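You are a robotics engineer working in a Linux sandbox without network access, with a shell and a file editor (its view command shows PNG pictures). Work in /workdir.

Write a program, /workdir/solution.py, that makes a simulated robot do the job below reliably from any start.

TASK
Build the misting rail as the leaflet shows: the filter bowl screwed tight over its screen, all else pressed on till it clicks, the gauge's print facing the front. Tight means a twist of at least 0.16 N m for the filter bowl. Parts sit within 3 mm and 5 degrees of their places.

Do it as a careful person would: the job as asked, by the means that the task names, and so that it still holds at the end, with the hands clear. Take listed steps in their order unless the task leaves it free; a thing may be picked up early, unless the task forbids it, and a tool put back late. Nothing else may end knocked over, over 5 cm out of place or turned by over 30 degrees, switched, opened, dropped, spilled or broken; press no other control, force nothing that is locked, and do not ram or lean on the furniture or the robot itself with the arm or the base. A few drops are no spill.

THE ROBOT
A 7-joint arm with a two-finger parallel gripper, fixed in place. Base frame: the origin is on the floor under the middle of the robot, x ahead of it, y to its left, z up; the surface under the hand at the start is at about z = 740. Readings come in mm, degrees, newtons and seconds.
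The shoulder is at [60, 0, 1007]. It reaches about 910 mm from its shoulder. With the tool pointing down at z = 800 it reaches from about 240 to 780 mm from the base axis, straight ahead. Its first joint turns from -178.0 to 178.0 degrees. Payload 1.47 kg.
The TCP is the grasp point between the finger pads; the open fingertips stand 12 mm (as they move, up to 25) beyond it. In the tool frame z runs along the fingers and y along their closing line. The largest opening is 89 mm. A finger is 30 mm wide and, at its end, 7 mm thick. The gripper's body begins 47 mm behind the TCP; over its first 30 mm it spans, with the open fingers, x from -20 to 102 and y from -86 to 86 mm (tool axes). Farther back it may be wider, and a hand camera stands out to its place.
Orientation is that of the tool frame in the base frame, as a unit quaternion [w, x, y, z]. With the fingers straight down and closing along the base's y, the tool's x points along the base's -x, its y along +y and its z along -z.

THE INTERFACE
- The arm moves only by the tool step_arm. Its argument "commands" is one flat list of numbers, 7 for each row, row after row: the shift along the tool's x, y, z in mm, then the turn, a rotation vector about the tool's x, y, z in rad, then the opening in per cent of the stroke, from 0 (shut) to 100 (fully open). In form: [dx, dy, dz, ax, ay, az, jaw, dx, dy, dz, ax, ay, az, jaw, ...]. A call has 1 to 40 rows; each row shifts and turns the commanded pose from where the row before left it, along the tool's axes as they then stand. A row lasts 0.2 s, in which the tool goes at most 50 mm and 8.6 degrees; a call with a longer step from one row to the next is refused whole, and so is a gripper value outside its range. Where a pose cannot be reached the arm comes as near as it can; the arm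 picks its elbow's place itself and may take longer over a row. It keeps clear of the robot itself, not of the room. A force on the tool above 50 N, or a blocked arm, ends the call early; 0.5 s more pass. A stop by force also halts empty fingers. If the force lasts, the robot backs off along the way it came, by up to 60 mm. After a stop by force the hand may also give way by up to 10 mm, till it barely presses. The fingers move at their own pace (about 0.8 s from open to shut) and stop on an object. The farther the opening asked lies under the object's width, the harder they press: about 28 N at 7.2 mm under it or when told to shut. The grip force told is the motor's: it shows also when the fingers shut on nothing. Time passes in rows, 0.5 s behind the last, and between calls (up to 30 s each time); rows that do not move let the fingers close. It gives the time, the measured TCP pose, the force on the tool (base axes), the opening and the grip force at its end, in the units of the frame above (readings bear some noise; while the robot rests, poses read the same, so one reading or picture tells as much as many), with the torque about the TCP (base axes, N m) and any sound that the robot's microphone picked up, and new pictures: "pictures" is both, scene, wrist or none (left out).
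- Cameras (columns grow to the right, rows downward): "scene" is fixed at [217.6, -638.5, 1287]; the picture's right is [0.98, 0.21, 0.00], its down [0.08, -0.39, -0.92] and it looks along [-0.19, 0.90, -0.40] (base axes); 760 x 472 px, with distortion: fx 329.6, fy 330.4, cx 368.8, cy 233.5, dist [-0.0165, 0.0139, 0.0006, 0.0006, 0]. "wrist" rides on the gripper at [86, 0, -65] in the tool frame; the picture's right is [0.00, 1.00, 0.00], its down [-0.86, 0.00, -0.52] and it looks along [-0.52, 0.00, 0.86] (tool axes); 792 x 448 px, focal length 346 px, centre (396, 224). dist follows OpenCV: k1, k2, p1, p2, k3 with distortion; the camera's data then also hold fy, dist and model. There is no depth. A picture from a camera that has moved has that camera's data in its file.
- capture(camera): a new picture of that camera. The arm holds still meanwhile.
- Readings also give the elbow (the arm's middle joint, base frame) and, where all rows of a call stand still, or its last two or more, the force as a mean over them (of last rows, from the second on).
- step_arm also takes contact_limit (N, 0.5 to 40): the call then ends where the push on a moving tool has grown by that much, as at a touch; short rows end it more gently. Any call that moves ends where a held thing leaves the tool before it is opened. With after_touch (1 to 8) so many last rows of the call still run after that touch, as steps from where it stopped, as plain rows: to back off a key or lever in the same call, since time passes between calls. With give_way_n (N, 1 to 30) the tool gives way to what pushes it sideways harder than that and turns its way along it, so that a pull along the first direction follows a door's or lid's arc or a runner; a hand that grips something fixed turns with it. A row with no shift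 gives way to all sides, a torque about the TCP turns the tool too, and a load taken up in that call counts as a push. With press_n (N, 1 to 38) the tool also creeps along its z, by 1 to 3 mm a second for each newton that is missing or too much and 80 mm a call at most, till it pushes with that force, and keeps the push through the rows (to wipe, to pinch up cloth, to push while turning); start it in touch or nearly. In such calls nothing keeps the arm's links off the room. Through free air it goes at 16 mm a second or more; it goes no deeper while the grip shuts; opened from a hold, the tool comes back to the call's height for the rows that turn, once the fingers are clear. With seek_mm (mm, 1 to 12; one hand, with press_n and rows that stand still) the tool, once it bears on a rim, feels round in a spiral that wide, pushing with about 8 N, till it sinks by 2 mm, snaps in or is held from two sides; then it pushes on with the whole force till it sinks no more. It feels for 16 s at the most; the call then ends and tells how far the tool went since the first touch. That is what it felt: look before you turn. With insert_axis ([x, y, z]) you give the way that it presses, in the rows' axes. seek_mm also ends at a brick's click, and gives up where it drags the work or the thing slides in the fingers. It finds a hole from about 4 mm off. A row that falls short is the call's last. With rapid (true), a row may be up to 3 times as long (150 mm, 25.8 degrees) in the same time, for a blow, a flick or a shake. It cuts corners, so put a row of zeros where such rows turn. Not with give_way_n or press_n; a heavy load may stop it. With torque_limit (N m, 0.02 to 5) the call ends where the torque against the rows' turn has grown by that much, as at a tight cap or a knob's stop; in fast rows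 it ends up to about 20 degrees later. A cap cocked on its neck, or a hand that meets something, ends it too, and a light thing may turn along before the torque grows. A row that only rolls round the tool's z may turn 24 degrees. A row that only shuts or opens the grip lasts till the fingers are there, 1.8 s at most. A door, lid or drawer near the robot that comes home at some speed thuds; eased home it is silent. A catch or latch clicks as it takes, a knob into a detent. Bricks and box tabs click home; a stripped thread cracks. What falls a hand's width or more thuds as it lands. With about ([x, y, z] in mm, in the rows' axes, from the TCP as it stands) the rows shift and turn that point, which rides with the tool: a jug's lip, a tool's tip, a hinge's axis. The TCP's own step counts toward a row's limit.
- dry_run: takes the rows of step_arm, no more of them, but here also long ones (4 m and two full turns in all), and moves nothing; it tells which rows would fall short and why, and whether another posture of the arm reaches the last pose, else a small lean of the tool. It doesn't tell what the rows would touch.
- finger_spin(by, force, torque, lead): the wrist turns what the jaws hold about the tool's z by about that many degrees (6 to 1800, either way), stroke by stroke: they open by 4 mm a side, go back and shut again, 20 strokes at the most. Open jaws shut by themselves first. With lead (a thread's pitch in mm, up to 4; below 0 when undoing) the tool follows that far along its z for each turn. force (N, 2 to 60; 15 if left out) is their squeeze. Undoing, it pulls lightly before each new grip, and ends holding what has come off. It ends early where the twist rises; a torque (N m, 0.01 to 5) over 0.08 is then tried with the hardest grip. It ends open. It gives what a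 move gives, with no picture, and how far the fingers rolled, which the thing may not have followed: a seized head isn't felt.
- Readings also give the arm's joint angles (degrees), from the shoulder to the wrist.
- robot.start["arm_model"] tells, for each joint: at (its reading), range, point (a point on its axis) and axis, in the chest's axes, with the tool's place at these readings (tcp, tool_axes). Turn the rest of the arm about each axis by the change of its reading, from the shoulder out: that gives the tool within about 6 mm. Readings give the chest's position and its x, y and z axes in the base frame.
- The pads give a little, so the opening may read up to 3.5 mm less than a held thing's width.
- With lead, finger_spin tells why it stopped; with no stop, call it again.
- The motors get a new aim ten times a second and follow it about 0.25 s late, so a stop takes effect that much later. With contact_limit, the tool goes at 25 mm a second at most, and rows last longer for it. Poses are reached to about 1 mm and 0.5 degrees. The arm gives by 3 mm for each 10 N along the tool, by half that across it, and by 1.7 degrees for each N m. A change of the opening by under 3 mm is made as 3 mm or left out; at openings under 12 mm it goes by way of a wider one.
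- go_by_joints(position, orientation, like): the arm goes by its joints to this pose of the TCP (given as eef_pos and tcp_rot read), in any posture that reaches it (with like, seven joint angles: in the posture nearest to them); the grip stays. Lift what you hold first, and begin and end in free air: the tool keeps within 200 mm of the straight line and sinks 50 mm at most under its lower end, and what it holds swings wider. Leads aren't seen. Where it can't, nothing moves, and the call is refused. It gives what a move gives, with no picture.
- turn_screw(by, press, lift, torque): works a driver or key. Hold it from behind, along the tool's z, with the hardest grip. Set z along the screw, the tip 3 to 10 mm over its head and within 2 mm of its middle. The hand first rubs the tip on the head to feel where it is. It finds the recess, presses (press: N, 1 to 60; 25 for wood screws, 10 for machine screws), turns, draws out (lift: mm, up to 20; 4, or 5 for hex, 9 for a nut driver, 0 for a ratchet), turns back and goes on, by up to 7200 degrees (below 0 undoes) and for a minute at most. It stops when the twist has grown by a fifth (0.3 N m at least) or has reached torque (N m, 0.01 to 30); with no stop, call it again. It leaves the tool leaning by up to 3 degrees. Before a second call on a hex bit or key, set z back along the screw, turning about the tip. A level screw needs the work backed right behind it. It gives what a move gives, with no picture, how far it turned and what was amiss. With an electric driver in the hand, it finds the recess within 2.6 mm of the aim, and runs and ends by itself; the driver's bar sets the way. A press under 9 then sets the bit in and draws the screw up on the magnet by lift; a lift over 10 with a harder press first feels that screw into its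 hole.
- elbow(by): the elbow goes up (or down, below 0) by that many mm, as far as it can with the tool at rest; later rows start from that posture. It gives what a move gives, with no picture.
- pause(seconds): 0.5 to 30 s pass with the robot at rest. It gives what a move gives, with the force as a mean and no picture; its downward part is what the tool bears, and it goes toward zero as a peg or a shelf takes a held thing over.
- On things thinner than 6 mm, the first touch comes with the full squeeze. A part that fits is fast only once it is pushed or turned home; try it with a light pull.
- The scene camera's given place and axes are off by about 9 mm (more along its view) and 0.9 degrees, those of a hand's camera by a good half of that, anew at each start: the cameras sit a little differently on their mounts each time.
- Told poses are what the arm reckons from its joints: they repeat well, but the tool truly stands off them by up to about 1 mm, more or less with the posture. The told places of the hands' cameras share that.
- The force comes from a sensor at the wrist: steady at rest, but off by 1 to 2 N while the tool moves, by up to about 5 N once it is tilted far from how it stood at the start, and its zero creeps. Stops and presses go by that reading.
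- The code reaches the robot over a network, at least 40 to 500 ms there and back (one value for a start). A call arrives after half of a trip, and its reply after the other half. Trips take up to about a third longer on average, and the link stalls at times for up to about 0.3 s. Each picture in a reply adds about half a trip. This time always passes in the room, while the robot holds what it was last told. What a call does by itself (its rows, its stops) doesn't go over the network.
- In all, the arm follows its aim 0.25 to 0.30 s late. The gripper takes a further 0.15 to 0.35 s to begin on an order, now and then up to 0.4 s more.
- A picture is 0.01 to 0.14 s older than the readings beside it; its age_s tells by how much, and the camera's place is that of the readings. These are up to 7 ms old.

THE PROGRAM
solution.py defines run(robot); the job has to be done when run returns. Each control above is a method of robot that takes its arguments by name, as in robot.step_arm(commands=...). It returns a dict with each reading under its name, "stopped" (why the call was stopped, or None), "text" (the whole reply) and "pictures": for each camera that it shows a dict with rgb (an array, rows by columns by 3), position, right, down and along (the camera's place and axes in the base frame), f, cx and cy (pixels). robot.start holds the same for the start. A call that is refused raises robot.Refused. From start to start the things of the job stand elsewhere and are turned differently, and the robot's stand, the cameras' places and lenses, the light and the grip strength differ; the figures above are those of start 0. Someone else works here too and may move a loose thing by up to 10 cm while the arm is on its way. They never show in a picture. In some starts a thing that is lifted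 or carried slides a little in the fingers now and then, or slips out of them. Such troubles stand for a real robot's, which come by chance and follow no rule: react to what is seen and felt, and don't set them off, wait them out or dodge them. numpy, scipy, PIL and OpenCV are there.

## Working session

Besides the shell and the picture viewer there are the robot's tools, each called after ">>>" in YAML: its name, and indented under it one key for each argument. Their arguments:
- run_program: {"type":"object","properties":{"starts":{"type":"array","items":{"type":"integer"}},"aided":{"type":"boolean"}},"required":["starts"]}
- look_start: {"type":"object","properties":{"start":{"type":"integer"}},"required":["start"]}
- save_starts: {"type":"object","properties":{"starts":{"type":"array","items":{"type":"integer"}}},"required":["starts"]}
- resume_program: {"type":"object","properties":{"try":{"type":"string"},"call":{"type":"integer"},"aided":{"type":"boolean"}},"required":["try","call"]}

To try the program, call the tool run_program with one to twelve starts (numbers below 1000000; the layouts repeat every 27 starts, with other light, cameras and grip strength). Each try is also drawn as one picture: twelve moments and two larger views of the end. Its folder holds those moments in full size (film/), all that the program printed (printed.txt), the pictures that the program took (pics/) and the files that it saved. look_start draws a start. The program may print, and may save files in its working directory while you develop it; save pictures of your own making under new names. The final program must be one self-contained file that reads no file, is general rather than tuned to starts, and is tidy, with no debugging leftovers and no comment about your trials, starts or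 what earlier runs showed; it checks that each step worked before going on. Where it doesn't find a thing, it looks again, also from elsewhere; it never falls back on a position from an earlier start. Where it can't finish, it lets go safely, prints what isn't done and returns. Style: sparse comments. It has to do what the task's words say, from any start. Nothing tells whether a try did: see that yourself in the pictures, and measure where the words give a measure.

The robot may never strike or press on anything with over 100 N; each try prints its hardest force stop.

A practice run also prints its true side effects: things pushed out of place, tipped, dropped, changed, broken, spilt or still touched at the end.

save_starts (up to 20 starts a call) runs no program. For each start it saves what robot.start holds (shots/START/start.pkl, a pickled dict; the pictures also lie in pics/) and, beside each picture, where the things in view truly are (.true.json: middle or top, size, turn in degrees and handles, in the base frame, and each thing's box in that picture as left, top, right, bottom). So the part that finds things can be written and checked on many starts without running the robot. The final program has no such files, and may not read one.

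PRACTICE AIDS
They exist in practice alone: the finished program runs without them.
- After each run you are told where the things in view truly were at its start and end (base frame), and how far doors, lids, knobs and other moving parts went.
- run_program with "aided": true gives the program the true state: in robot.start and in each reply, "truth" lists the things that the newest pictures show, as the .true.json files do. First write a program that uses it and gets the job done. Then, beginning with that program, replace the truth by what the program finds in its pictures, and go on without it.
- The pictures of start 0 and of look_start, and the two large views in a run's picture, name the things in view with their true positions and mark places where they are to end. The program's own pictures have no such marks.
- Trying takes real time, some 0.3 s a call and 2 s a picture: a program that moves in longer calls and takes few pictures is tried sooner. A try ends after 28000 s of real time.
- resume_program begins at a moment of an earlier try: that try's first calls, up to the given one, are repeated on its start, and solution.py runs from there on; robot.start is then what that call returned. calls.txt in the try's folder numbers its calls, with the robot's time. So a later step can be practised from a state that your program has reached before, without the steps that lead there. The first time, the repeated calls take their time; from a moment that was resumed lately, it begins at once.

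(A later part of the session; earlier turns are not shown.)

```bash
cd /workdir && cat src/7_job.py
```

```text
TIGHT, PITCH = 0.22, 2.0
SECTORS = ((-10, 110), (-25, 112))
# Where to feel for a pin: across the fingers' closing line, and along it.
PROBES = np.array([(0, 0), (2.5, 0), (-2.5, 0), (0, 2.2), (0, -2.2), (5, 0), (-5, 0),
                   (2.5, 2.2), (-2.5, -2.2), (2.5, -2.2), (-2.5, 2.2), (7.5, 0), (-7.5, 0)])


class Job:
    def __init__(self, robot):
        self.arm = Arm(robot)
        self.kin = self.arm.kin
        self.bench = Bench(self.kin)
        self.last_seen, self.rail_in_doubt, self.setbacks = None, False, 0

    # Looking

    def sweep(self, first, last):
        """Pictures of a sector of the bench, from above and then looking outwards."""
        stops = [(yaw, 490, 1190, 31) for yaw in np.arange(first, last + 1, 30.0)]
        stops += [(yaw, 560, 1250, 56) for yaw in np.arange(last - 8, first - 1, -16.0)]
        views = []
        for yaw, radius, height, lean in stops:
            rot = tool_frame(yaw, lean)
            pos = [*self.kin.shoulder[:2], height] + radius * heading(yaw) - rot @ CAMERA_AT
            with contextlib.suppress(Trouble):
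                self.arm.travel(self.kin.solve(pos[None], rot[None])[0][0], self.bench.solids())
                views.append(self.arm.look())
        return views

    def look_at(self, targets, distance, solids):
        """A picture of each target, steeply from above and each from another side."""
        views = []
        for target in targets:
            joints, cost, rots, sights = self.arm.viewpoints(target, distance, solids)
            cost = cost + 20 * np.maximum(sights[:, 2] + 0.85, 0) + norm(joints - self.arm.joints) / 300
            cost += sum(2 * np.maximum(rots[:, :, 1] @ view.tool_rot[:, 1] + 0.3, 0) for view in views)
            for goal in joints[cost.argsort()[:4]]:
                with contextlib.suppress(Trouble):
                    self.arm.travel(goal, solids)
                    views.append(self.arm.look())
                    break
        return views

    def survey(self):
        arm, bench, views, close = self.arm, self.bench, [], []
        low_things = column(BENCH * UP, 2000, 125)
        arm.open_to(STROKE)
        for sector, stations in zip(SECTORS, ((1, 4, 2), (3, 0, 5))):
            views += self.sweep(*sector)
            arm.camera.balance(views)
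            bench.leaflets = find_leaflets(views)
            if rough := find_rail(views, bench.leaflets):
                close += self.look_at([rough.stations[i].foot for i in stations], 260, bench.leaflets + [low_things])
                bench.rail = align_rail(close, rough, rough.stations, 28, calibrate=True) if close else None
            if bench.rail:
                break
        else:
            raise Trouble('the manifold was not found')
        bench.leaflets = find_leaflets(views) or bench.leaflets
        if strip := find_strip(views, bench.blocks()):
            close += self.look_at(np.array(strip.pegs[::3]) + 50 * UP, 290, bench.leaflets + [low_things])
        bench.adopt(bench.candidates(views + close, bench.rail.origin, 750))
        bench.chart(views + close)
        close += self.look_at([bench.rail.stations[i].foot for i in (5, 0, 3)], 165, bench.solids())
        bench.rail = align_rail(close, bench.rail, bench.rail.stations, 5, calibrate=True) or bench.rail
        if bench.missing():
            views += close + self.sweep(*SECTORS[1])
            bench.adopt(bench.candidates(views, bench.rail.origin, 750))
            bench.chart(views)

    def locate_rail(self):
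        """Finds the manifold near where it was; while it is bare, it may have been moved farther."""
        bench = self.bench
        for distance, reach, anew in ((200, 10, False), (300, 20, False), (260, 20, True)):
            if anew and not bench.done:
                bench.rail = find_rail(self.sweep(*SECTORS[1]), bench.leaflets) or bench.rail
            marks = [bench.mark(station) for station in range(len(STATIONS))]
            views = self.look_at([marks[1].middle, marks[4].middle], distance, bench.solids())
            rail = align_rail(views, bench.rail, marks, reach) if views else None
            # Bare spigots look alike, so the head has to fit too.
            if rail and (bench.done or rate(views, rail.stations[0]) > 0.25):
                bench.rail, self.rail_in_doubt = rail, False
                return
        raise Trouble('the manifold is not where it was')

    def examine(self, part, merit):
        """A closer look at what may be a lost part; gives its merit and its pose."""
        bench, height = self.bench, max(SHAPES[kind].length for kind in self.bench.missing()) + PEG_FOOT - BENCH
        spot = np.array([*part.middle[:2], RAIL_TOP if part.lowest > RAIL_TOP - 1 else BENCH])
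        views = self.look_at([part.middle] * 3, 140 + height, bench.solids() + [column(spot, 100, height)])
        if len(views) < 2:
            return merit, part
        poses = [part, *rests(part.kind, spot, unusual=True)]
        merit, seen = best_rest(views, poses, 20, bench.fixed() + bench.loose, anyhow=True)
        return merit - bench.doubt(part) / 2, seen

    def follow_up(self, views, centre, radius, spots=None):
        """Examines the likeliest places where the views may show a lost part."""
        bench = self.bench
        for merit, part in bench.candidates(views, centre, radius, unusual=True, spots=spots)[:4]:
            if merit > 0.24 and bench.wants(merit, part):
                bench.adopt([self.examine(part, merit)], least=max(0.42 - 0.02 * self.setbacks, 0.34))
                if bench.wants(0.0, part):
                    bench.doubted.append(part)

    def search(self, kind):
        """Looks for a part that is lost, first near where it was last and then everywhere."""
        bench = self.bench
        if kind in bench.missing() and self.last_seen is not None:
            self.make_room(STROKE)
            centre = np.array([*self.last_seen[:2], BENCH])
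            views = self.look_at([centre] * 3, 330, bench.solids() + [column(centre, 160, 125)])
            self.follow_up(views, centre, 260)
            if kind in bench.missing():
                self.follow_up(views, centre, 140, bench.all_spots(centre))
        for sector in SECTORS:
            if kind in bench.missing():
                self.make_room(STROKE)
                self.follow_up(self.sweep(*sector), bench.rail.origin, 900)

    def find(self, kind):
        """The loose part of this kind that is easiest to take."""
        bench = self.bench
        self.search(kind)
        parts = [part for part in bench.loose if part.kind == kind]
        if not parts:
            raise Trouble(f'the {kind} was not found')
        ways = holds(kind)
        return min(parts, key=lambda part: grasp_costs(self.kin, part, ways, bench.obstacles(part))[0].min())

    def replace(self, part, seen):
        self.bench.loose[self.bench.loose.index(part)] = seen
        return seen

    def lose(self, part, why):
        self.bench.loose.remove(part)
        raise Trouble(f'the {part.kind} {why}', part.middle)

    def miss(self, part, why='is not where it was seen'):
        self.bench.doubted.append(part)
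        self.lose(part, why)

    def confirm(self, part, slack):
        """The part as seen from just above it, and whether that is much as expected."""
        merit, seen = sight(self.arm.look(), part, 14, self.bench.fixed())
        if merit < 0.28:
            self.miss(part)
        if part.kind == 'filter screen' and seen.axis @ part.axis < 0:
            seen = seen.nudged(0.0, 180 * UP)  # Its two ends are alike.
        near = norm(seen.middle - part.middle) < slack and norm(turn_between(seen.rot, part.rot)) < 2 * slack
        return self.replace(part, seen), near

    def inspect_gauge(self, gauge):
        views = self.look_at([gauge.middle] * 2, 170, self.bench.solids())
        merit, seen = best_rest(views, [gauge], 12, self.bench.fixed())
        if merit < 0.28:
            self.miss(gauge)
        return self.replace(gauge, read_dial(views, seen))

    # Handling

    def make_room(self, opening):
        """Sets the fingers' opening where they touch nothing in doing so."""
        arm = self.arm
        swept = np.vstack([hand_spheres(width) for width in np.linspace(arm.opening, opening, 4)])
        if abs(opening - arm.opening) > 1.5 and self.kin.gaps(arm.joints[None], swept, self.bench.solids())[0] < 4:
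            self.rise()
        arm.open_to(opening)

    def approach(self, above, opening):
        self.make_room(opening)
        self.arm.travel(above, self.bench.solids())

    def lower(self, pos, rot, slack):
        """Goes down onto a grasp; tells whether it got there."""
        arm = self.arm
        arm.home_in(pos + 0.7 * LIFT * way_out(rot), rot)
        if arm.feel(pos):
            arm.glide(arm.pos + way_out(rot))
        return norm(arm.pos - pos) < slack

    def rise(self):
        self.arm.glide(self.arm.pos + LIFT * (UP if self.arm.held else way_out(self.arm.rot)), stride=8)

    def take(self, part, seat, keep_off=()):
        """Picks a part up; gives its hold, and where to set it down if it cannot go to its seat yet."""
        arm, bench = self.arm, self.bench
        if seat and part.kind == 'pressure gauge' and part.axis[2] > 0.9:
            part = self.inspect_gauge(part)
        for slack in (5, 5, 7, 9, 12):
            plan = bench.plan(part, seat, keep_off)
            if not plan or len(keep_off) > 3:
                self.dislodge(part, keep_off)
                continue
            hold, roll, above, stop = plan
            blockers = [other for other in bench.loose if other is not part
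                        and np.isinf(grasp_costs(self.kin, part, [hold], [(other, np.inf)], roll[None])[0].min())]
            if blockers:
                self.move_aside(blockers[0], [self.corridor(part, above), *keep_off])
                continue
            self.approach(above, hold.width + SPARE)
            part, as_planned = self.confirm(part, slack)
            if as_planned:
                break
        else:
            raise Trouble(f'no grasp of the {part.kind} was found')
        if not self.lower(*hold.tool_pose(part, roll), slack=3.5):
            bench.balked.append((part, arm.rot))
            self.lose(part, 'does not let the fingers round it')
        arm.shut()
        narrowest = min(hold.width, part.shape.grip[0], part.shape.length) if hold.skew else hold.width
        if not narrowest - 4 < arm.opening < hold.width + 3:
            arm.open_to(hold.width + SPARE)
            self.miss(part)
        bench.loose.remove(part)
        held = part.within(arm.pos, arm.rot)
        if not hold.skew:
            held = held.nudged([0, -held.middle[1], 0], np.degrees(np.cross(held.axis, held.axis * [1, 0, 1])))
        arm.held, arm.held_width = held, narrowest
        self.rise()
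        return Hold(Part(part.kind, hold.part.foot, hold.part.rot @ roll.T), hold.width), stop

    def touch(self, pos, rot):
        """Sets the fingertips on something that is expected at this pose; gives the force at rest, or None."""
        self.arm.home_in(pos + 12 * UP, rot)
        zero = self.arm.force
        return zero if self.arm.feel(pos - 7 * UP, limit=3) else None

    def clear_around(self, part, keep_off):
        """Moves aside the neighbour that most crowds the hand over a part."""
        gaps = {other: other.distance(part.middle + 80 * UP) for other in self.bench.loose if other is not part}
        if len(keep_off) > 2 or min(gaps.values(), default=np.inf) > 130:
            self.miss(part, 'cannot be taken where it was seen')
        self.move_aside(min(gaps, key=gaps.get), [column(part.middle - 30 * UP, 90, 120), *keep_off])

    def dislodge(self, part, keep_off):
        """Drags a part that the fingers cannot get round, which then has to be found anew."""
        arm, plan = self.arm, self.bench.plan_drag(part)
        if not plan:
            return self.clear_around(part, keep_off)
        above, pose, shift = plan
        self.bench.dragged.append((part, shift))
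        self.approach(above, 0.0)
        zero = self.touch(*pose)
        if zero is not None:
            arm.bear(4, zero)
            arm.send(arm.rows_to(arm.pos + shift, arm.rot, 1.3), press_n=5, give_way_n=10,
                     insert_axis=(-UP @ arm.rot).tolist())
            arm.rest()
        self.rise()
        self.lose(part, 'had to be dragged clear')

    def corridor(self, part, joints):
        """The space between a part and the wrist that reaches for it."""
        wrist = self.kin.forward(joints[None])[2][0, 5] - part.middle
        return Block(part.middle, turn(bearing(wrist) * UP), (-50, -90, -100), (norm(wrist[:2]) + 80, 90, 200))

    def move_aside(self, part, keep_off):
        self.set_down(*self.take(part, None, keep_off))

    def carry(self, hold, goal, rolls=ROLLS):
        """Brings the held part above a goal; gives the goal as rolled to suit the hand."""
        cost, above = grasp_costs(self.kin, goal, [hold], self.bench.obstacles(), rolls)
        cost = cost[0] + norm(above[0] - self.arm.joints) / 300
        if not np.isfinite(cost.min()):
            raise Trouble(f'the {goal.kind} cannot be brought to its place')
        self.arm.travel(above[0, cost.argmin()], self.bench.solids())
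        return Part(goal.kind, goal.foot, goal.rot @ rolls[cost.argmin()])

    def free_shifts(self, shifts):
        """Those of the shifts that the tool can make without coming near anything."""
        arm = self.arm
        places = arm.pos + np.vstack([share * shifts for share in (0.35, 0.7, 1)])
        joints, cost = self.kin.solve(places, np.tile(arm.rot, (len(places), 1, 1)), arm.joints)
        free = np.isfinite(cost) & (self.kin.gaps(joints, arm.spheres(), self.bench.solids()) > 4)
        return shifts[free.reshape(3, -1).all(0) | (norm(shifts) == 0)]

    def check_held(self):
        """Notes how the part sits in the fingers; where it seems to have slid, against two backgrounds."""
        arm, view = self.arm, self.arm.look()
        seen = sight_held([view], arm.held)
        if norm(seen.foot - arm.held.foot) > 2.5 or norm(seen.axis - arm.held.axis) > 0.08:
            shifts = [side * arm.rot[:, 1] + up * UP for up in (10, 40) for side in (30, -30, 18, -18)] + [40 * UP]
            for shift in self.free_shifts(np.array(shifts))[:1]:
                arm.glide(view.tool_pos + shift)
                seen = sight_held([view, arm.look()], arm.held)
                arm.glide(view.tool_pos)
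        arm.held = seen
        return view

    def aim(self, goal, height):
        """Puts the held part right over the goal."""
        rot = goal.rot @ self.arm.held.rot.T
        self.arm.home_in(goal.foot + height * UP - rot @ self.arm.held.foot, rot)

    def let_go(self, zero):
        self.arm.bear(0.5, zero)
        self.arm.open_to(self.arm.opening + SPARE)
        self.rise()

    def set_down(self, hold, stop):
        arm = self.arm
        stop = self.carry(hold, stop)
        if not hold.skew:
            self.check_held()
        self.aim(stop, 15)
        zero = arm.force
        arm.feel(arm.pos - 24 * UP, limit=3)
        self.bench.loose.append(resting(stop.kind, arm.held.carried(arm.pos, arm.rot).middle, stop.axis))
        self.let_go(zero)

    def put_back(self):
        """Sets down a part that is still held after a setback, from a little above if the fingers are in the way."""
        arm, bench = self.arm, self.bench
        hold, part = Hold(arm.held, arm.held_width), arm.held.carried(arm.pos, arm.rot)
        axes = (UP, *heading(np.arange(0.0, 360.0, 45.0)))
        for drop in (0, 4, 10, 20):
            stops = [resting(part.kind, spot, axis, BENCH + drop) for spot in bench.free_spots(part) for axis in axes]
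            costs = [grasp_costs(self.kin, stop, [hold], bench.obstacles())[0].min() + 4 * (stop.axis[2] < 0.5)
                     for stop in stops]
            if np.isfinite(min(costs, default=np.inf)):
                return self.set_down(hold, stops[np.argmin(costs)])
        raise Trouble(f'there is nowhere to set the {part.kind} down')

    # Fitting

    def side_views(self, view, thing, neighbours):
        """Places near the tool's own from which the held part and the neighbours hide least of a thing."""
        arm, closing = self.arm, self.arm.rot[:, 1]
        steps = np.array(list(itertools.product(range(-40, 41, 10), (-25, 0, 25))))
        held = arm.held.carried(arm.pos, arm.rot)

        def cost(shift):
            screens = [held] + [part.nudged(-shift) for part in neighbours]
            return norm(shift) / 200 + abs(shift @ closing) / 200 - outline(view, thing.nudged(-shift), screens)[2]
        shifts = self.free_shifts(steps @ np.array([np.cross(closing, UP), closing]))
        return [arm.pos + shift for shift in sorted(shifts, key=cost)]

    def sight_support(self, station):
        """Where the thing that takes the held part stands, against where it was expected."""
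        arm, support, offsets = self.arm, self.bench.mark(station), []
        neighbours = [part for part in self.bench.fitted() if 10 < norm((part.foot - support.foot)[:2]) < 110]
        view = self.check_held()
        for pos in self.side_views(view, support, neighbours)[:3]:
            if norm(pos - arm.pos) > 3:
                arm.glide(pos)
                view = self.check_held()
            screens = [arm.held.carried(view.tool_pos, view.tool_rot)] + neighbours
            merit, shift = match(view, support, 6, screens)
            if merit and merit > 0.3:
                offset = settle([view], slid(view, support, shift), (3, 2, 1.5), screens).foot - support.foot
                # A large offset counts only once a second view bears it out.
                if any(norm(offset - other) < 1.5 for other in [0.0, *offsets]):
                    return offset, view
                offsets.append(offset)
        if not offsets and self.setbacks < 2:
            raise Trouble('the place on the manifold cannot be seen')
        return np.zeros(3), view

    def height_over(self, seat):
        return self.arm.held.carried(self.arm.pos, self.arm.rot).foot[2] - seat.foot[2]

    def caught(self, zero):
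        """Whether the held part is on a pin, which keeps it from going to either side."""
        self.arm.bear(0, zero)
        return all(self.arm.hemmed_in(side * self.arm.rot[:, 1], zero) for side in (1, -1))

    def probe(self, seat, clear, place):
        """Lowers the held part a little beside its seat; gives the force at rest and the height where it stops."""
        arm, closing = self.arm, self.arm.rot[:, 1]
        self.aim(seat.nudged(place @ np.array([np.cross(closing, UP), closing])), clear)
        zero = arm.force
        arm.feel(arm.pos - (clear + 6) * UP, limit=3)
        arm.bear(5, zero, lambda: self.height_over(seat) < -7)
        return zero, self.height_over(seat)

    def seat_held(self, seat, clear):
        """Lowers the held part onto its pin, feeling round for it if need be; gives the force at rest."""
        arm, heights = self.arm, []
        sitting, plainly = (7.3, 1.5) if 'bowl' in seat.kind else (4.5, 2.5)
        for place in PROBES:
            zero, height = self.probe(seat, clear, place)
            if height < -7:
                break
            heights.append(height)
            if -3 < height < max(sitting, max(heights) - plainly) or (height < clear - 2.5 and self.caught(zero)):
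                return zero
            if arm.feel(arm.pos + (clear - height) * UP, limit=6):
                # It does not lift off, so it has taken hold.
                arm.bear(5, zero)
                return zero
            # Where the part went plainly deeper than here, it was on the pin.
            if min(heights) < height - plainly:
                return self.probe(seat, clear, PROBES[np.argmin(heights)])[0]
        raise Trouble(f'the {seat.kind} does not go onto its place')

    def press_home(self, zero, force, depth):
        """Presses till a click, by that depth at most, and then a little on; tells whether there was one."""
        arm = self.arm
        clicks, lowest = arm.clicks, arm.pos[2] - depth
        arm.bear(force, zero, lambda: arm.clicks > clicks or arm.pos[2] < lowest)
        if arm.clicks > clicks:
            lowest = arm.pos[2] - 3
            arm.bear(16, zero, lambda: (arm.force - zero)[2] > 15 or arm.pos[2] < lowest)
        return arm.clicks > clicks

    def press_on_top(self, part):
        """Presses a part home with the shut fingers."""
        arm, clicks = self.arm, self.arm.clicks
        ways = [touch_hold(part.kind, lean, -7.5 * np.sign(lean), abs(lean) / 5) for lean in (0, 15, -15, 30, -30)]
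        cost, above, pose = self.bench.plan_touch(part, ways, [part.foot + part.shape.length * UP])
        if np.isinf(cost):
            return False
        self.approach(above, 0.0)
        zero = self.touch(*pose)
        if zero is not None:
            self.press_home(zero, 36, 10)
            arm.nudge(15 * UP)
        self.rise()
        return arm.clicks > clicks

    def spin(self, **how):
        """Turns what the fingers hold; tells whether that ended at the torque asked for."""
        reply = self.arm.call('finger_spin', force=15, **how)
        self.arm.jaw = 100 * self.arm.opening / STROKE
        return 'torque asked' in str(reply['stopped'])

    def screw_tight(self, seat, zero):
        """Screws the bowl down from where it rests on its thread; tells whether it is tight and home."""
        arm = self.arm
        off_centre, arm.held = norm((arm.pos - seat.foot)[:2]), None
        if off_centre > 2.5 or norm(arm.rot[:2, 2]) > 0.04:
            arm.bear(0.5, zero)
            arm.open_to(arm.opening + 2 * SPARE)
            arm.home_in(seat.foot + 46 * UP, tool_frame(bearing(arm.rot[:, 0])))
        # A thread that binds at once is crossed.
        crossed = self.spin(by=400, torque=TIGHT, lead=PITCH)
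        if crossed:
            self.spin(by=-580, lead=-PITCH)
        tight = not crossed and any(self.spin(by=700, torque=TIGHT, lead=PITCH) for _ in range(4))
        arm.open_to(seat.shape.grip[0] + SPARE)
        self.rise()
        return tight

    def fit(self, hold):
        arm, bench = self.arm, self.bench
        kind, station, _ = STEPS[bench.done]
        seat, support = bench.seat(bench.done), bench.top(station)
        clear = support.foot[2] + support.shape.length - seat.foot[2] + 5
        raised = max(clear + 12 - LIFT, 0) * UP
        keyed = kind == 'pressure gauge'
        seat = self.carry(hold, seat.nudged(raised), ROLLS[:1] if keyed else ROLLS).nudged(-raised)
        self.rail_in_doubt = True
        offset, view = self.sight_support(station)
        if keyed:
            pose = view.tool_pos, view.tool_rot
            arm.held = read_dial([view], arm.held.carried(*pose), roughly_known=True).within(*pose)
        seat, clicks = seat.nudged(offset), arm.clicks
        zero = self.seat_held(seat, clear)
        if kind == 'filter bowl':
            home = self.screw_tight(seat, zero)
        elif kind == 'filter screen':
            self.press_home(zero, 9, self.height_over(seat) + 4)
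            home = self.height_over(seat) < 7
            self.let_go(zero)
        else:
            home = arm.clicks > clicks or self.press_home(zero, 30, max(self.height_over(seat), 2) + 4)
            if not home and (arm.force - zero)[2] < 6:
                raise Trouble(f'the {kind} slid off its place')
            self.let_go(zero)
        bench.loose.append(seat)
        if not home and ('filter' in kind or not self.press_on_top(seat)):
            raise Trouble(f'the {kind} did not go home')
        bench.loose.remove(seat)
        self.rail_in_doubt = False
        bench.done += 1

    def draw_rail_nearer(self):
        """Slides the manifold till the hand can stand straight over the filter head."""
        arm, bench = self.arm, self.bench
        reach = self.kin.reach_down(RAIL_TOP + 110)
        if self.kin.radius(bench.rail.stations[0].foot) < reach - 3:
            return
        self.rail_in_doubt = True
        shift, blockers, area = bench.plan_slide(reach - 12)
        for part in blockers:
            self.move_aside(part, [area])
        rail, width = bench.rail, 42.0
        hand, options = hand_spheres(width + 2 * SPARE, width), []
        others = [solid for solid in bench.solids() if solid not in rail.solids]
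        for along, way, lean in itertools.product(range(-100, 121, 20), (0, 180), (0, -15, 15, -30, 30)):
            rot = tool_frame(rail.pose[2] + way, lean)
            pos = rail.origin + along * rail.rot[:, 0] - (23 - 0.25 * abs(lean)) * UP - fingertip(width) * rot[:, 2]
            poses = np.array([pos + LIFT * UP, pos, pos + shift / 2, pos + shift, pos + shift + LIFT * UP])
            joints, cost = self.kin.solve(poses, np.tile(rot, (len(poses), 1, 1)))
            gap = clearance(*self.kin.spheres(joints, hand), others).min()
            cost = cost.max() + abs(along) / 10 + abs(lean) / 15 + crowding(gap - 4, np.inf)
            options.append((cost, joints[0], pos, rot))
        cost, above, pos, rot = min(options, key=lambda option: option[0])
        if np.isinf(cost):
            raise Trouble('the manifold cannot be gripped')
        self.approach(above, width + 2 * SPARE)
        zero = arm.force
        if not self.lower(pos, rot, slack=4):
            raise Trouble('the fingers did not get round the manifold')
        arm.shut()
        start = arm.pos
        if abs(arm.opening - width) < 6:
            for _ in range(3):
                if norm((start + shift - arm.pos)[:2]) > 3:
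                    arm.glide(arm.pos + (start + shift - arm.pos) * [1, 1, 0], stride=4)
                    arm.bear(0, zero)
            bench.rail = Rail(*(rail.pose + (arm.pos - start) * [1, 1, 0]))
        arm.open_to(width + 2 * SPARE)
        self.rise()
        self.locate_rail()
        if self.kin.radius(bench.rail.stations[0].foot) > reach - 3:
            raise Trouble('the filter head is still too far')

    def next_step(self):
        bench = self.bench
        if self.arm.held:
            self.put_back()
        if self.rail_in_doubt:
            self.locate_rail()
        if bench.done == 0:
            self.draw_rail_nearer()
        for _ in range(6):
            hold, stop = self.take(self.find(STEPS[bench.done][0]), bench.seat(bench.done))
            if stop is None:
                return self.fit(hold)
            self.set_down(hold, stop)
        raise Trouble('no grip was found in which to fit the part')

    @contextlib.contextmanager
    def attempt(self):
        """Lets a step fail, noting why, and where a part went missing."""
        try:
            yield
        except Trouble as trouble:
            print(f'Setback: {trouble}.')
            self.last_seen = self.last_seen if trouble.place is None else trouble.place

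    def back_off(self):
        arm = self.arm
        arm.rest()
        if arm.pos[2] < RAIL_TOP + 180:
            arm.feel(arm.pos + LIFT * (UP if arm.held else way_out(arm.rot)), limit=12)

    def withdraw(self):
        """Lets go of what may still be held, and takes the hand clear."""
        arm = self.arm
        with self.attempt():
            if arm.held:
                self.put_back()
        with self.attempt():
            if arm.held:
                zero = arm.force
                arm.feel(np.array([*arm.pos[:2], BENCH]), limit=3, stride=12)
                self.let_go(zero)
        for goal in arm.raised(arm.joints)[::-1]:
            with contextlib.suppress(Trouble):
                return arm.travel(goal, self.bench.solids())

    def build(self):
        bench = self.bench
        with self.attempt():
            self.survey()
        while bench.clutter and bench.done < len(STEPS) and self.setbacks < 10:
            done = bench.done
            with self.attempt():
                self.next_step()
            self.setbacks = 0 if bench.done > done else self.setbacks + 1
            if self.setbacks:
                with self.attempt():
                    self.back_off()


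def run(robot):
    job = Job(robot)
    job.build()
    job.withdraw()
    left = [kind for kind, _, _ in STEPS[job.bench.done:]]
    print('Not fitted: ' + ', '.join(left) if left else 'The misting rail is built.')
```

```bash
cd /workdir && cat src/6_bench.py; cat dev/t38.py
```

```text
# The leaflet's steps: the part, its station, and its height over the manifold.
STEPS = (('filter screen', 0, 8), ('filter bowl', 0, 1), ('valve wheel', 1, 0), ('pressure gauge', 2, 0),
         ('short riser', 4, 0), ('short riser', 5, 0), ('long riser', 3, 0), ('long riser', 6, 0),
         ('orange nozzle', 4, 55), ('orange nozzle', 5, 55), ('blue nozzle', 3, 95), ('blue nozzle', 6, 95))

# What it costs a plan to move another part out of the way, and to set a part down for a new grip.
MOVABLE, REGRIP = 25.0, 3.0
DRAG = 45.0


def alike(part, other):
    return part.kind == other.kind and norm(part.middle - other.middle) < 15


def unread(part):
    """The gauge goes to its seat only from where it stands with its print up."""
    return np.inf if 'gauge' in part.kind and part.axis[2] < 0.9 else 0.0


class Bench:
    """What is known of the things on the bench, and the plans that follow from it."""

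    def __init__(self, kin):
        self.kin = kin
        self.leaflets, self.rail, self.strip, self.clutter = [], None, None, None
        self.loose, self.doubted, self.balked, self.dragged, self.done = [], [], [], [], 0
        self.spots, self.border = np.zeros((0, 3)), None

    def seat(self, step):
        kind, station, height = STEPS[step]
        return Part(kind, self.rail.stations[station].foot + height * UP, self.rail.rot)

    def fitted(self):
        return [self.seat(step) for step in range(self.done)]

    def top(self, station):
        """The uppermost thing at a station."""
        return [self.rail.stations[station],
                *(self.seat(step) for step in range(self.done) if STEPS[step][1] == station)][-1]

    def mark(self, station):
        """What to look for at a station."""
        top = self.top(station)
        if 'riser' not in top.kind:
            return top
        tip = f'{top.kind} tip'
        return Part(tip, top.foot + (top.shape.length - SHAPES[tip].length) * UP, top.rot)

    def blocks(self):
        return self.leaflets + [self.rail.plate, self.rail.body, self.rail.inlet]

    def fixed(self):
        rail = self.rail.solids + self.fitted() if self.rail else []
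        return self.leaflets + rail + (self.strip.solids if self.strip else [])

    def solids(self, but=None):
        return self.fixed() + [p for p in self.loose if p is not but] + ([self.clutter] if self.clutter else [])

    def obstacles(self, but=None, loose=np.inf):
        return ([(solid, np.inf) for solid in self.fixed()] + [(self.clutter, 12.0)]
                + [(part, loose) for part in self.loose if part is not but])

    def missing(self):
        kinds = [kind for kind, _, _ in STEPS[self.done:]]
        return [kind for kind in dict.fromkeys(kinds) if kinds.count(kind) > sum(p.kind == kind for p in self.loose)]

    def doubt(self, part):
        """What speaks against a find: it was in vain before, was there all along, or lies far from the kit."""
        doubt = 0.06 * sum(alike(part, other) for other in self.doubted)
        doubt += 0.02 * sum(alike(part, other) for other, _ in self.balked + self.dragged)
        if self.clutter:
            doubt += 0.08 * (self.clutter.distance(part.middle) < 2) + max(-self.inland(part.middle) - 120, 0) / 1000
        return doubt

    def candidates(self, views, centre, radius, **how):
        """Pairs of a merit and a missing part that the views may show, the best first."""
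        strip = find_strip(views, self.blocks()) if any('riser' in kind for kind in self.missing()) else None
        if strip and (not self.strip or max(self.strip.board.distance(np.array(strip.pegs))) > 0):
            self.strip = strip
        pegs, board = (self.strip.pegs, [self.strip.board]) if self.strip else ([], [])
        known = self.loose + self.fitted() + board
        found = find_parts(views, self.missing(), centre, radius, self.blocks(), known, pegs, **how)
        found = sorted(((merit - self.doubt(part), part) for merit, part in found), key=lambda f: -f[0])
        return [(merit, part) for i, (merit, part) in enumerate(found) if self.wants(merit, part)
                and not any(alike(part, better) for _, better in found[:i])]

    def all_spots(self, centre):
        """Spots close together on the bench around a centre, and on top of the manifold."""
        grid = [centre + [x, y, 0] for x in range(-108, 109, 36) for y in range(-108, 109, 36)]
        return grid + [self.rail.origin + along * self.rail.rot[:, 0] for along in np.arange(-164.0, 170, 21)]

    def wants(self, merit, part):
        """Whether a find is missing and not a known part; one that is plain to see may have pushed a neighbour."""
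        return part.kind in self.missing() and gap_to(part, self.loose) > (-13 if merit > 0.55 else -5)

    def adopt(self, candidates, least=0.41):
        for merit, part in candidates:
            if merit > least and self.wants(merit, part):
                self.loose.append(part)

    def chart(self, views):
        """Notes the clutter, and the bare spots among the kit's things where a part may be set down."""
        feet = np.array([part.foot[:2] for part in self.loose if 'riser' in part.kind])
        if self.strip and len(feet) == len(self.strip.pegs):
            self.strip = Strip(feet.mean(0), bearing(np.linalg.svd(feet - feet.mean(0))[2][0]))
        self.clutter = Clutter(views, self.fixed() + self.loose)
        corners = [self.rail.plate.corners()] + [p.middle + 25 * heading(np.arange(0.0, 360, 45)) for p in self.loose]
        corners += [self.strip.board.corners()] if self.strip else []
        self.border = ConvexHull(np.vstack(corners)[:, :2]).equations
        ground = Ground(views, BENCH, self.leaflets)
        bare = (ground.merged('plain') > 0.45) & (ground.count > 0)
        for thing in self.loose + [self.rail.plate]:
            bare |= thing.distance(ground.points) < 25
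        points = ground.points[::4, ::4][ndimage.distance_transform_edt(bare)[::4, ::4] * ground.CELL > 30]
        self.spots = points[self.inland(points) > 12]

    def inland(self, points):
        """How far the points lie inside the area that the kit covers."""
        return -(points[..., :2] @ self.border[:, :2].T + self.border[:, 2]).max(-1)

    def free_spots(self, part, keep_off=()):
        """A few roomy spots in easy reach, the best first."""
        spots, radius = self.spots, self.kin.radius(self.spots)
        room = np.min([solid.distance(spots + height * UP) for solid in [*self.solids(part), *keep_off]
                       for height in (5, 60)], 0)
        merit = (np.minimum(room, 75) + np.minimum(self.inland(spots), 40) / 2 - norm(spots - part.foot) / 40
                 - np.maximum(np.abs(radius - 500) - 90, 0) / 3)
        chosen = []
        for i in np.argsort(-merit):
            if room[i] > 32 and len(chosen) < 6 and all(norm(spots[i] - spot) > 50 for spot in chosen):
                chosen.append(spots[i])
        return chosen

    def balking(self, part, ways):
        """For each hold and roll, what it costs that the fingers were stopped on much the same way before."""
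        rots = np.array([hold.tool_pose(part, ROLLS)[1] for hold in ways])
        count = sum((rots * rot).sum((2, 3)) > 2.85 for other, rot in self.balked if alike(part, other))
        return np.where(count > 1, np.inf, 6.0 * count)

    def plan(self, part, seat, keep_off, far=False):
        """How to take a part to its seat, or without one just out of the way.

        Gives the hold, its roll and posture at the part, and where to set the part down for another grip;
        or None if there is no way.
        """
        ways = holds(part.kind, far)
        firmness = np.array([hold.cost for hold in ways])

        def costs(pose):
            return grasp_costs(self.kin, pose, ways, self.obstacles(part))[0]

        source, above = grasp_costs(self.kin, part, ways, self.obstacles(part, MOVABLE))
        source += firmness[:, None] + self.balking(part, ways)
        ending = np.where([hold.skew for hold in ways], np.inf, 0.0)[:, None]
        best, stops, there = (np.full_like(source, np.inf), None), [], np.zeros((0, len(ways)))
        if seat:
            ending = costs(seat) + np.array([fitting_cost(hold) for hold in ways])[:, None]
            best = source + unread(part) + (ending if 'gauge' in part.kind else ending.min(1, keepdims=True)), None
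        axes = [UP] + ([] if part.axis[2] > 0.9 else list(heading(np.arange(0.0, 360.0, 45.0))))
        for spot in self.free_spots(part, keep_off):
            if best[0].min() < source.min() + (10 if best[1] else 7):
                break
            stops += [resting(part.kind, spot, axis) for axis in axes]
            there = np.vstack([there] + [costs(stop).min(1) for stop in stops[len(there):]])
            again = REGRIP + there + firmness
            onward = (again + ending.min(1)).min(1) + [unread(stop) for stop in stops]
            for _ in range(2):
                onward = np.minimum(onward, (again[:, None] + there + onward[:, None]).min((1, 2)))
            plans = [(source + (cost + rest)[:, None], stop) for stop, cost, rest in zip(stops, there, onward)]
            best = min([best] + plans, key=lambda plan: plan[0].min())
        total, stop = best
        if np.isinf(total.min()):
            return None if far else self.plan(part, seat, keep_off, far=True)
        way, roll = np.unravel_index(total.argmin(), total.shape)
        return ways[way], ROLLS[roll], above[way, roll], stop

    def plan_touch(self, part, ways, points, rolls=ROLLS):
        """How the shut fingertips get onto a point of the part and on to the others: cost, posture above, pose."""
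        points = [Part(part.kind, point, np.eye(3)) for point in points]
        costs, postures = zip(*(grasp_costs(self.kin, point, ways, self.obstacles(part), rolls) for point in points))
        cost = np.max(costs, 0) + [[hold.cost] for hold in ways]
        way, roll = np.unravel_index(cost.argmin(), cost.shape)
        return cost.min(), postures[0][way, roll], ways[way].tool_pose(points[0], rolls[roll])

    def plan_drag(self, part):
        """How to roll a part into the open under the fingertips: posture above, pose and shift; or None.

        Their leading edge is best the lowest, so that the rest stays clear of what the part lies against.
        """
        ways = [touch_hold(part.kind, -side * dip, side * 11, abs(dip - 20) / 5, 90 + side * 90)
                for dip in (-15, 0, 15, 25) for side in (1, -1)]
        ways += [touch_hold(part.kind, lean, x, 12, spin + about) for about in (0, 180)
                 for lean, x, spin in ((-20, 11, 90), (20, -11, 90), (35, -11, 90), (60, -15, 0))]
        spheres, options = part_spheres(part), []
        for along, yaw in itertools.product((0, -0.3, 0.3), np.arange(0.0, 360.0, 15.0)):
            line = part.middle + along * part.shape.length * part.axis + np.arange(80.0)[:, None] * UP
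            top, shift = line[part.distance(line) <= 0][-1], DRAG * heading(yaw)
            cost, *plan = self.plan_touch(part, ways, [top - UP, top + shift - 3 * UP], turn(yaw * UP)[None])
            path = spheres[:, :3] + np.array([0.2, 0.4, 0.8])[:, None, None] * shift
            room = clearance(path, spheres[:, 3], self.solids(part), 25).mean()
            tried = sum(alike(part, other) and norm(shift - earlier) < 15 for other, earlier in self.dragged)
            cost += abs(self.kin.radius(top + shift) - 500) / 30 - room
            cost += 15 * (abs(along) + abs(heading(yaw) @ part.axis) + tried)
            options.append((cost, *plan, shift))
        cost, *plan = min(options, key=lambda option: option[0])
        on_peg = part.axis[2] > 0.9 and part.lowest > BENCH + 10
        return None if np.isinf(cost) or on_peg else plan

    def plan_slide(self, reach):
        """The shift that brings the filter head within reach, and the space that the manifold sweeps."""
        rail, line = self.rail, np.arange(-160.0, 161.0, 5.0)
        shifts = np.stack([*np.meshgrid(line, line), np.zeros((len(line),) * 2)], -1).reshape(-1, 3)
        shifts = shifts[self.kin.radius(rail.stations[0].foot + shifts) < reach]
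        edge = [(x, y, -30) for x in np.linspace(-167, 177, 24) for y in (-40, 40)]
        edge += [(x, y, -30) for x in (-167, 177) for y in (-20, 0, 20)] + [(-183, 0, -18)]
        edge = rail.origin + np.array(edge) @ rail.rot.T
        swept = (edge + shifts[:, None, None] * np.linspace(0.2, 1, 7)[:, None, None]).reshape(len(shifts), -1, 3)
        cost = norm(shifts) / 15 + np.maximum(self.kin.radius(rail.stations[-1].foot + shifts) - reach, 0) / 15
        cost += np.maximum(-self.inland(edge + shifts[:, None]).min(1) - 10, 0) / 3
        for solid in self.leaflets + [self.clutter] + ([self.strip.board] if self.strip else []):
            gap = solid.distance(swept).min(1)
            cost += np.where(gap > min(8, solid.distance(edge).min()), np.maximum(20 - gap, 0) / 5, 60)
        gaps = [part.distance(swept).min(1) for part in self.loose]
        cost += sum(6.0 * (gap < 22) for gap in gaps)
        if cost.min() >= 60:
            raise Trouble('the manifold cannot be drawn nearer')
        best = cost.argmin()
        shift, plate = shifts[best] @ rail.rot, rail.plate
        area = Block(rail.origin, rail.rot, plate.low + np.minimum(shift, 0), plate.high + np.maximum(shift, 0))
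        return shifts[best], [part for part, gap in zip(self.loose, gaps) if gap[best] < 22], area
exec(open('/workdir/dev/pv.py').read())
F,cam,V,b=resurvey('/workdir/runs/063_start306'); full=cam.mount.copy(); cam.mount=np.zeros(6)
rough=find_rail(V[:13],find_leaflets(V[:13])); b.rail=align_rail(V[13:16],rough,rough.stations,28,calibrate=True); print(cam.mount,full)
for v in V[12:21]: print(v.told_pos.round())
b.adopt(b.candidates(V[:18],b.rail.origin,750))
p=min(b.loose,key=lambda p:norm(p.middle-[629,-132,750])); print(p.middle,bearing(p.axis)); ims=[label(crop(v,[p],sz=60,sc=5),'survey') for v in nearest_views(V[:18],p,[])]
cam.mount=full
for p in [p]+[p.nudged(0.,s*UP) for s in (90,)]:
  for f in F[-50:-46]:
    v=picview(f,cam,32); m,q=sight(v,p,14,[])
    print(f[-13:-10],f'{m:.2f}',q.middle,round(bearing(q.axis)),'turn',round(norm(turn_between(q.rot,p.rot))),'move',round(norm(q.middle-p.middle),1),'hand yaw',round(bearing(v.tool_rot[:,0]))); ims.append(label(crop(v,[q]),f[-13:-10])); p=q
sheet(ims,6)
```

```bash
cd /workdir && cp -r src bak/src_h && cat dev/ed.py && cat src/2_vision.py
```

```text
def sub(p, old, new):
    p='/workdir/'+p; s=open(p).read(); assert s.count(old)==1, (p, old, s.count(old)); open(p,'w').write(s.replace(old,new))
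def between(p, a, b, new):
    p='/workdir/'+p; s=open(p).read(); i=s.index(a); j=s.index(b,i) if b else len(s); open(p,'w').write(s[:i]+new+s[j:])
S,V,F,A,G,B,J,D='src/1_shapes.py src/2_vision.py src/3_finding.py src/4_arm.py src/5_grasps.py src/6_bench.py src/7_job.py dev/debug.py'.split()


# Colours as log brightness, log red/green and log blue/green against the bench: mean, spread.
COLOURS = {
    'red': ((-0.65, 0.88, -0.04), (1.05, 0.42, 0.2)),
    'orange': ((-0.4, 0.6, -0.66), (0.85, 0.2, 0.3)),
    'blue': ((-0.5, -0.41, 0.52), (0.85, 0.26, 0.24)),
    'brass': ((-0.3, 0.17, -0.55), (1.2, 0.22, 0.42)),
    'nozzle tip': ((-0.9, 0.22, -0.8), (1.2, 0.17, 0.45)),
    'wood': ((-0.15, 0.28, -0.45), (0.6, 0.13, 0.2)),
    'dark': ((-1.05, 0.0, 0.0), (0.55, 0.25, 0.25)),
    'light': ((0.3, 0.0, 0.0), (0.33, 0.15, 0.15)),
    'grey': ((-0.55, 0.0, 0.0), (0.4, 0.17, 0.17)),
    'glass': ((-0.15, -0.02, 0.04), (0.45, 0.12, 0.12)),
}


def fingertip(opening):
    """How far the fingertips stand beyond the TCP."""
    return np.sqrt(54.7 ** 2 - (opening / 2 - 9.4) ** 2) - 30.04


def quaternion_frame(q):
    return Rotation.from_quat(np.roll(q, -1)).as_matrix()


class Camera:
    """What is learnt of the wrist camera: its mounting error and how the bench looks in it."""

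    def __init__(self):
        self.mount = np.zeros(6)
        self.bench = np.full(3, 128.0)

    def balance(self, views):
        pixels = np.vstack([v.rgb[:290:4, ::4].reshape(-1, 3) for v in views]) + 8.0
        logs = np.log(pixels)
        centre = np.median(logs, 0)
        for _ in range(8):
            off = logs - centre
            near = (np.abs(off.mean(1)) < 0.3) & (np.ptp(off, axis=1) < 0.08)
            centre = np.median(logs[near], 0) if near.any() else centre
        self.bench = np.exp(centre)


class View:
    """One picture of the wrist camera."""

    def __init__(self, reply, camera):
        picture = reply['pictures']['wrist']
        self.camera, self.rgb = camera, picture['rgb']
        self.told_pos = np.array(picture['position'], float)
        u, _, vt = np.linalg.svd(np.column_stack([picture['right'], picture['down'], picture['along']]))
        self.told_rot = u @ vt
        self.focal, self.centre = picture['f'], np.array([picture['cx'], picture['cy']]) - 0.5
        self.tool_pos, self.tool_rot = np.array(reply['eef_pos'], float), quaternion_frame(reply['tcp_rot'])
        self.opening = reply['gripper_width']
        self.size = np.array(self.rgb.shape[1::-1])
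        self.maps = {}

    def from_tool(self):
        """The same picture, with all places told in the tool frame."""
        view = copy.copy(self)
        view.told_pos, view.told_rot = (self.told_pos - self.tool_pos) @ self.tool_rot, self.tool_rot.T @ self.told_rot
        view.tool_pos, view.tool_rot = np.zeros(3), np.eye(3)
        return view

    def pose(self, mount=None):
        mount = self.camera.mount if mount is None else mount
        return self.told_pos + self.told_rot @ mount[:3], self.told_rot @ turn(mount[3:])

    def project(self, points, mount=None):
        pos, rot = self.pose(mount)
        local = (points - pos) @ rot
        return self.focal * local[..., :2] / np.maximum(local[..., 2:], 1.0) + self.centre

    def rays(self, pixels):
        flat = (pixels - self.centre) / self.focal
        return np.concatenate([flat, np.ones_like(flat[..., :1])], -1) @ self.pose()[1].T

    def scale(self, point):
        """Pixels for each mm at the point."""
        pos, rot = self.pose()
        return self.focal / max((point - pos) @ rot[:, 2], 1.0)

    def shows(self, points, margin=6):
        """Which points are in the picture and not behind a finger."""
        pixels = self.project(points)
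        shown = ((pixels > margin) & (pixels < self.size - margin)).all(-1)
        eye = (self.pose()[0] - self.tool_pos) @ self.tool_rot
        local = (points - self.tool_pos) @ self.tool_rot
        tip = fingertip(self.opening)
        for x in (17, 8, 0, -8, -17):
            share = (eye[0] - x) / np.maximum(eye[0] - local[..., 0], 1e-3)
            y, z = np.abs(eye[1] + share * (local[..., 1] - eye[1])), eye[2] + share * (local[..., 2] - eye[2])
            beside = y - self.opening / 2
            shown &= ~((share < 1) & (z < tip + 3) & (beside > -1.5) & (beside < 11 + 0.45 * (tip - z))
                       & (np.abs(local[..., 1]) > self.opening / 2 + 2.5))
        return shown

    def map(self, name):
        if name not in self.maps:
            self.maps[name] = self.make_map(name).astype(np.float16)
        return self.maps[name]

    def make_map(self, name):
        rgb, bench = self.rgb.astype(np.float32), np.float32(self.camera.bench)
        if name == 'smooth':
            return cv2.GaussianBlur(np.sqrt((rgb + 4) / bench) * 190, (0, 0), 0.7)
        if name == 'tone':
            ratio = (cv2.GaussianBlur(rgb, (0, 0), 0.6) + 8) / bench
            red, green, blue = np.log(ratio).transpose(2, 0, 1)
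            return np.dstack([np.log(ratio.mean(2)), red - green, blue - green])
        if name == 'edge':
            # Edge strength from 0 to 1, as a vector at twice the edge normal's angle.
            dx, dy = (cv2.Sobel(np.float32(self.map('smooth')), -1, *d) / 8 for d in ((1, 0), (0, 1)))
            double = np.dstack([(dx * dx - dy * dy).sum(2), 2 * (dx * dy).sum(2)])
            power = norm(double)[..., None]
            return double / (power + 1e-6) * np.sqrt(power) / (np.sqrt(power) + 7)
        if name == 'thing':
            return cv2.morphologyEx(np.uint8(self.map('odd') > 0.3), cv2.MORPH_CLOSE, np.ones((9, 9)))
        tone = np.float32(self.map('tone'))
        if name == 'plain':
            return norm(tone / np.float32([0.45, 0.1, 0.1])) < 1
        if name == 'speck':
            yellow = cv2.GaussianBlur(tone[..., 1] - tone[..., 2], (0, 0), 1)
            speck = cv2.morphologyEx(yellow, cv2.MORPH_TOPHAT, np.ones((15, 15)))
            return cv2.dilate(np.clip(speck * 5 - 0.2, 0, 1), np.ones((7, 7)))
        # The rest go by the tone against that of the wider surroundings.
        small = np.uint8(np.clip(cv2.resize(tone, None, fx=0.25, fy=0.25) * 70 + 160, 0, 255))
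        contrast = tone - (np.float32(cv2.resize(cv2.medianBlur(small, 31), tuple(self.size))) - 159.5) / 70
        if name == 'tinted':
            return norm(contrast[..., 1:]) > 0.2
        return np.clip(norm(contrast / np.float32([0.6, 0.4, 0.4])) * 1.2 - 0.2, 0, 1)

    def pick(self, image, pixels):
        at = np.clip(np.rint(pixels), 0, self.size - 1).astype(int)
        return np.float32(image[at[..., 1], at[..., 0]])

    def sample(self, name, pixels):
        """A map's values at the pixels, or how like a colour they are."""
        if name not in COLOURS:
            return self.pick(self.map(name), pixels)
        mean, spread = np.float32(COLOURS[name])
        off = (self.sample('tone', pixels) - mean) / spread
        if name in ('dark', 'light'):
            off[..., 0] *= off[..., 0] * mean[0] < 0
        return 1 / (1 + (off * off).sum(-1) ** 2 / 2)

    def interpolate(self, name, grid):
        """A map's values at a grid of places between the pixels."""
        left, top = np.clip(grid.min((0, 1)) - 3, 0, self.size - 2).astype(int)
        right, bottom = np.clip(grid.max((0, 1)) + 4, 2, self.size).astype(int)
        patch, at = np.float32(self.map(name)[top:bottom, left:right]), np.float32(grid - [left, top])
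        return cv2.remap(patch, at[..., 0], at[..., 1], cv2.INTER_CUBIC, borderMode=cv2.BORDER_REPLICATE)

    def normals(self, points, tangents):
        pixels = self.project(points)
        along = unit(self.project(points + 0.1 * tangents) - pixels)
        return pixels, along[:, ::-1] * [-1, 1]

    def edge_support(self, pixels, normals):
        """How strong an edge crosses each normal, from -1 to 1."""
        double = np.column_stack([normals[:, 0] ** 2 - normals[:, 1] ** 2, 2 * normals[:, 0] * normals[:, 1]])
        return (self.sample('edge', pixels) * double).sum(-1)

    def edge_offsets(self, pixels, normals, reach):
        """How far along each normal the likeliest edge lies, and its strength."""
        steps = np.arange(-reach - 1, reach + 1.01, 0.25)
        lines = self.interpolate('smooth', pixels[:, None] + normals[:, None] * steps[:, None])
        slope, steps = norm(lines[:, 4:] - lines[:, :-4]), steps[2:-2]
        peak = (slope[:, 1:-1] >= slope[:, :-2]) & (slope[:, 1:-1] > slope[:, 2:])
        merit = np.minimum(slope[:, 1:-1], 25) * peak * np.exp(-(steps[1:-1] / reach) ** 2)
        best, rows = merit.argmax(1) + 1, np.arange(len(pixels))
        a, b, c = (slope[rows, best + k] for k in (-1, 0, 1))
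        offsets = steps[best] + 0.125 * np.clip((a - c) / np.minimum(a - 2 * b + c, -1e-6), -1, 1)
        return offsets, b * (merit.max(1) > 0)


def unhidden(view, points, screens):
    shown = view.shows(points)
    if screens and len(points):
        eye = view.pose()[0]
        steps = np.arange(4.0, min(norm(eye - points[0]), 220), 6)
        ray = points[:, None] + unit(eye - points)[:, None] * steps[:, None]
        for solid in screens:
            shown &= (solid.distance(ray) > 0.5).all(1)
    return shown


def outline(view, part, screens=(), pixels_apart=3.0):
    """The part's edges that the view shows, in the part's frame, and their share of all."""
    eye = (view.pose()[0] - part.foot) @ part.rot
    spacing = max(pixels_apart / view.scale(part.middle), part.shape.radius / 8)
    points, tangents = part.shape.outline(eye, spacing)
    shown = unhidden(view, part.foot + points @ part.rot.T, screens)
    return points[shown], tangents[shown], shown.mean()


def traced(view, part, points, tangents, slack):
    """For points of a part's outline: the edge support within some pixels, and the foreshortening."""
    world, along = part.foot + points @ part.rot.T, tangents @ part.rot.T
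    pixels, normals = view.normals(world, along)
    near = pixels + np.arange(-slack, slack + 1)[:, None, None] * normals
    stretch = norm(view.project(world + along) - pixels) / view.scale(part.middle)
    return view.edge_support(near, normals).max(0), stretch


def match(view, part, reach, screens=()):
    """How well the part fits the picture (0 to 1) at the best shift within reach, and that shift."""
    points, tangents, share = outline(view, part, screens)
    if share < 0.45 or len(points) < 8:
        return None, np.zeros(2)
    pixels, normals = view.normals(part.foot + points @ part.rot.T, tangents @ part.rot.T)
    patches = []
    for colour, spots, area in part.shape.patches((view.pose()[0] - part.foot) @ part.rot):
        spots = part.foot + spots @ part.rot.T
        shown = unhidden(view, spots, screens)
        if shown.any():
            weight = area[shown] / np.sqrt(area[shown].sum())
            patches.append((colour, view.project(spots[shown]), weight))
    total = sum(weight.sum() for _, _, weight in patches) + 1e-6

    # Every side of the part has to find its edges.
    sides = np.maximum((pixels - pixels.mean(0)) @ heading(np.arange(0.0, 360.0, 60.0))[:, :2].T, 0) + 1e-3
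    sides /= sides.sum(0)

    # A nozzle's ends look much alike but for its brass tip.
    tip = part.foot + (part.shape.length - 1) * part.axis
    pointed = 'nozzle' in part.kind and part.axis @ unit(view.pose()[0] - tip) > -0.3

    def merit(shifts):
        edges = view.edge_support(pixels + shifts[:, None], normals)
        edges = 0.7 * edges.mean(1) + 0.3 * (edges @ sides).min(1)
        colours = sum(view.sample(c, at + shifts[:, None]) @ weight for c, at, weight in patches) / total
        brass = 0.8 + 0.4 * view.sample('nozzle tip', view.project(tip) + shifts) if pointed else 1
        return np.sqrt(np.maximum(edges, 1e-3) * np.maximum(colours, 1e-3)) * brass

    best, reach = np.zeros(2), reach * view.scale(part.middle)
    step = max(1.0, reach / 7)
    while True:
        line = np.arange(-round(reach / step), round(reach / step) + 1) * step
        shifts = best + np.stack(np.meshgrid(line, line), -1).reshape(-1, 2)
        merits = merit(shifts)
        best = shifts[merits.argmax()]
        if step <= 1:
            return float(merits.max()), best
        reach, step = step, max(1.0, step / 3)


def slid(view, part, shift, ways=np.eye(3)[:2]):
    """The part moved by a shift in the picture; it goes along two ways, by default on its level."""
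    slope = view.project(part.middle + ways) - view.project(part.middle)
    damping = (0.12 * view.scale(part.middle)) ** 2 * np.eye(2)
    return part.nudged(np.linalg.solve(slope @ slope.T + damping, slope @ shift) @ ways)


def fit(views, model, spread, reaches, screens=()):
    """Fits the edges of model(x) = (parts, camera mount) to the views; x is about 0 +- spread."""
    spread = np.array(spread, float)
    x = np.zeros(len(spread))
    for reach in reaches:
        parts, mount = model(x)
        varied = [model(x + step) for step in 0.01 * np.eye(len(x))]
        slopes, offsets, weights = [], [], []
        for view, (i, part) in itertools.product(views, enumerate(parts)):
            points, tangents, _ = outline(view, part, screens, 2.0)
            if len(points) < 5:
                continue
            world = part.foot + points @ part.rot.T
            normals = view.normals(world, tangents @ part.rot.T)[1]
            pixels = view.project(world, mount)
            offset, strength = view.edge_offsets(pixels, normals, reach)
            moved = [view.project(p[i].foot + points @ p[i].rot.T, m) for p, m in varied]
            slopes.append(((np.array(moved) - pixels) * normals).sum(2).T / 0.01)
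            offsets.append(offset)
            weights.append(np.clip((strength - 3) / 12, 0, 1))
        if not slopes:
            break
        slopes, offsets, weights = np.vstack(slopes), np.concatenate(offsets), np.concatenate(weights)
        prior, step = 4 / spread ** 2, np.zeros(len(x))
        for _ in range(5):
            robust = weights / (1 + ((offsets - slopes @ step) * 3 / reach) ** 2)
            step = np.linalg.solve(slopes.T @ (slopes * robust[:, None]) + np.diag(prior),
                                   slopes.T @ (robust * offsets) - prior * x)
        x += step
    return x


def settle(views, part, reaches, screens=()):
    """Refines the place and heading of a part that is at rest."""
    def model(x):
        return [part.nudged([x[0], x[1], 0.0], x[2] * UP)], None
    spin = 15 if abs(part.axis[2]) < 0.9 else 1e-3
    return model(fit(views, model, (6, 6, spin), reaches, screens))[0][0]
```

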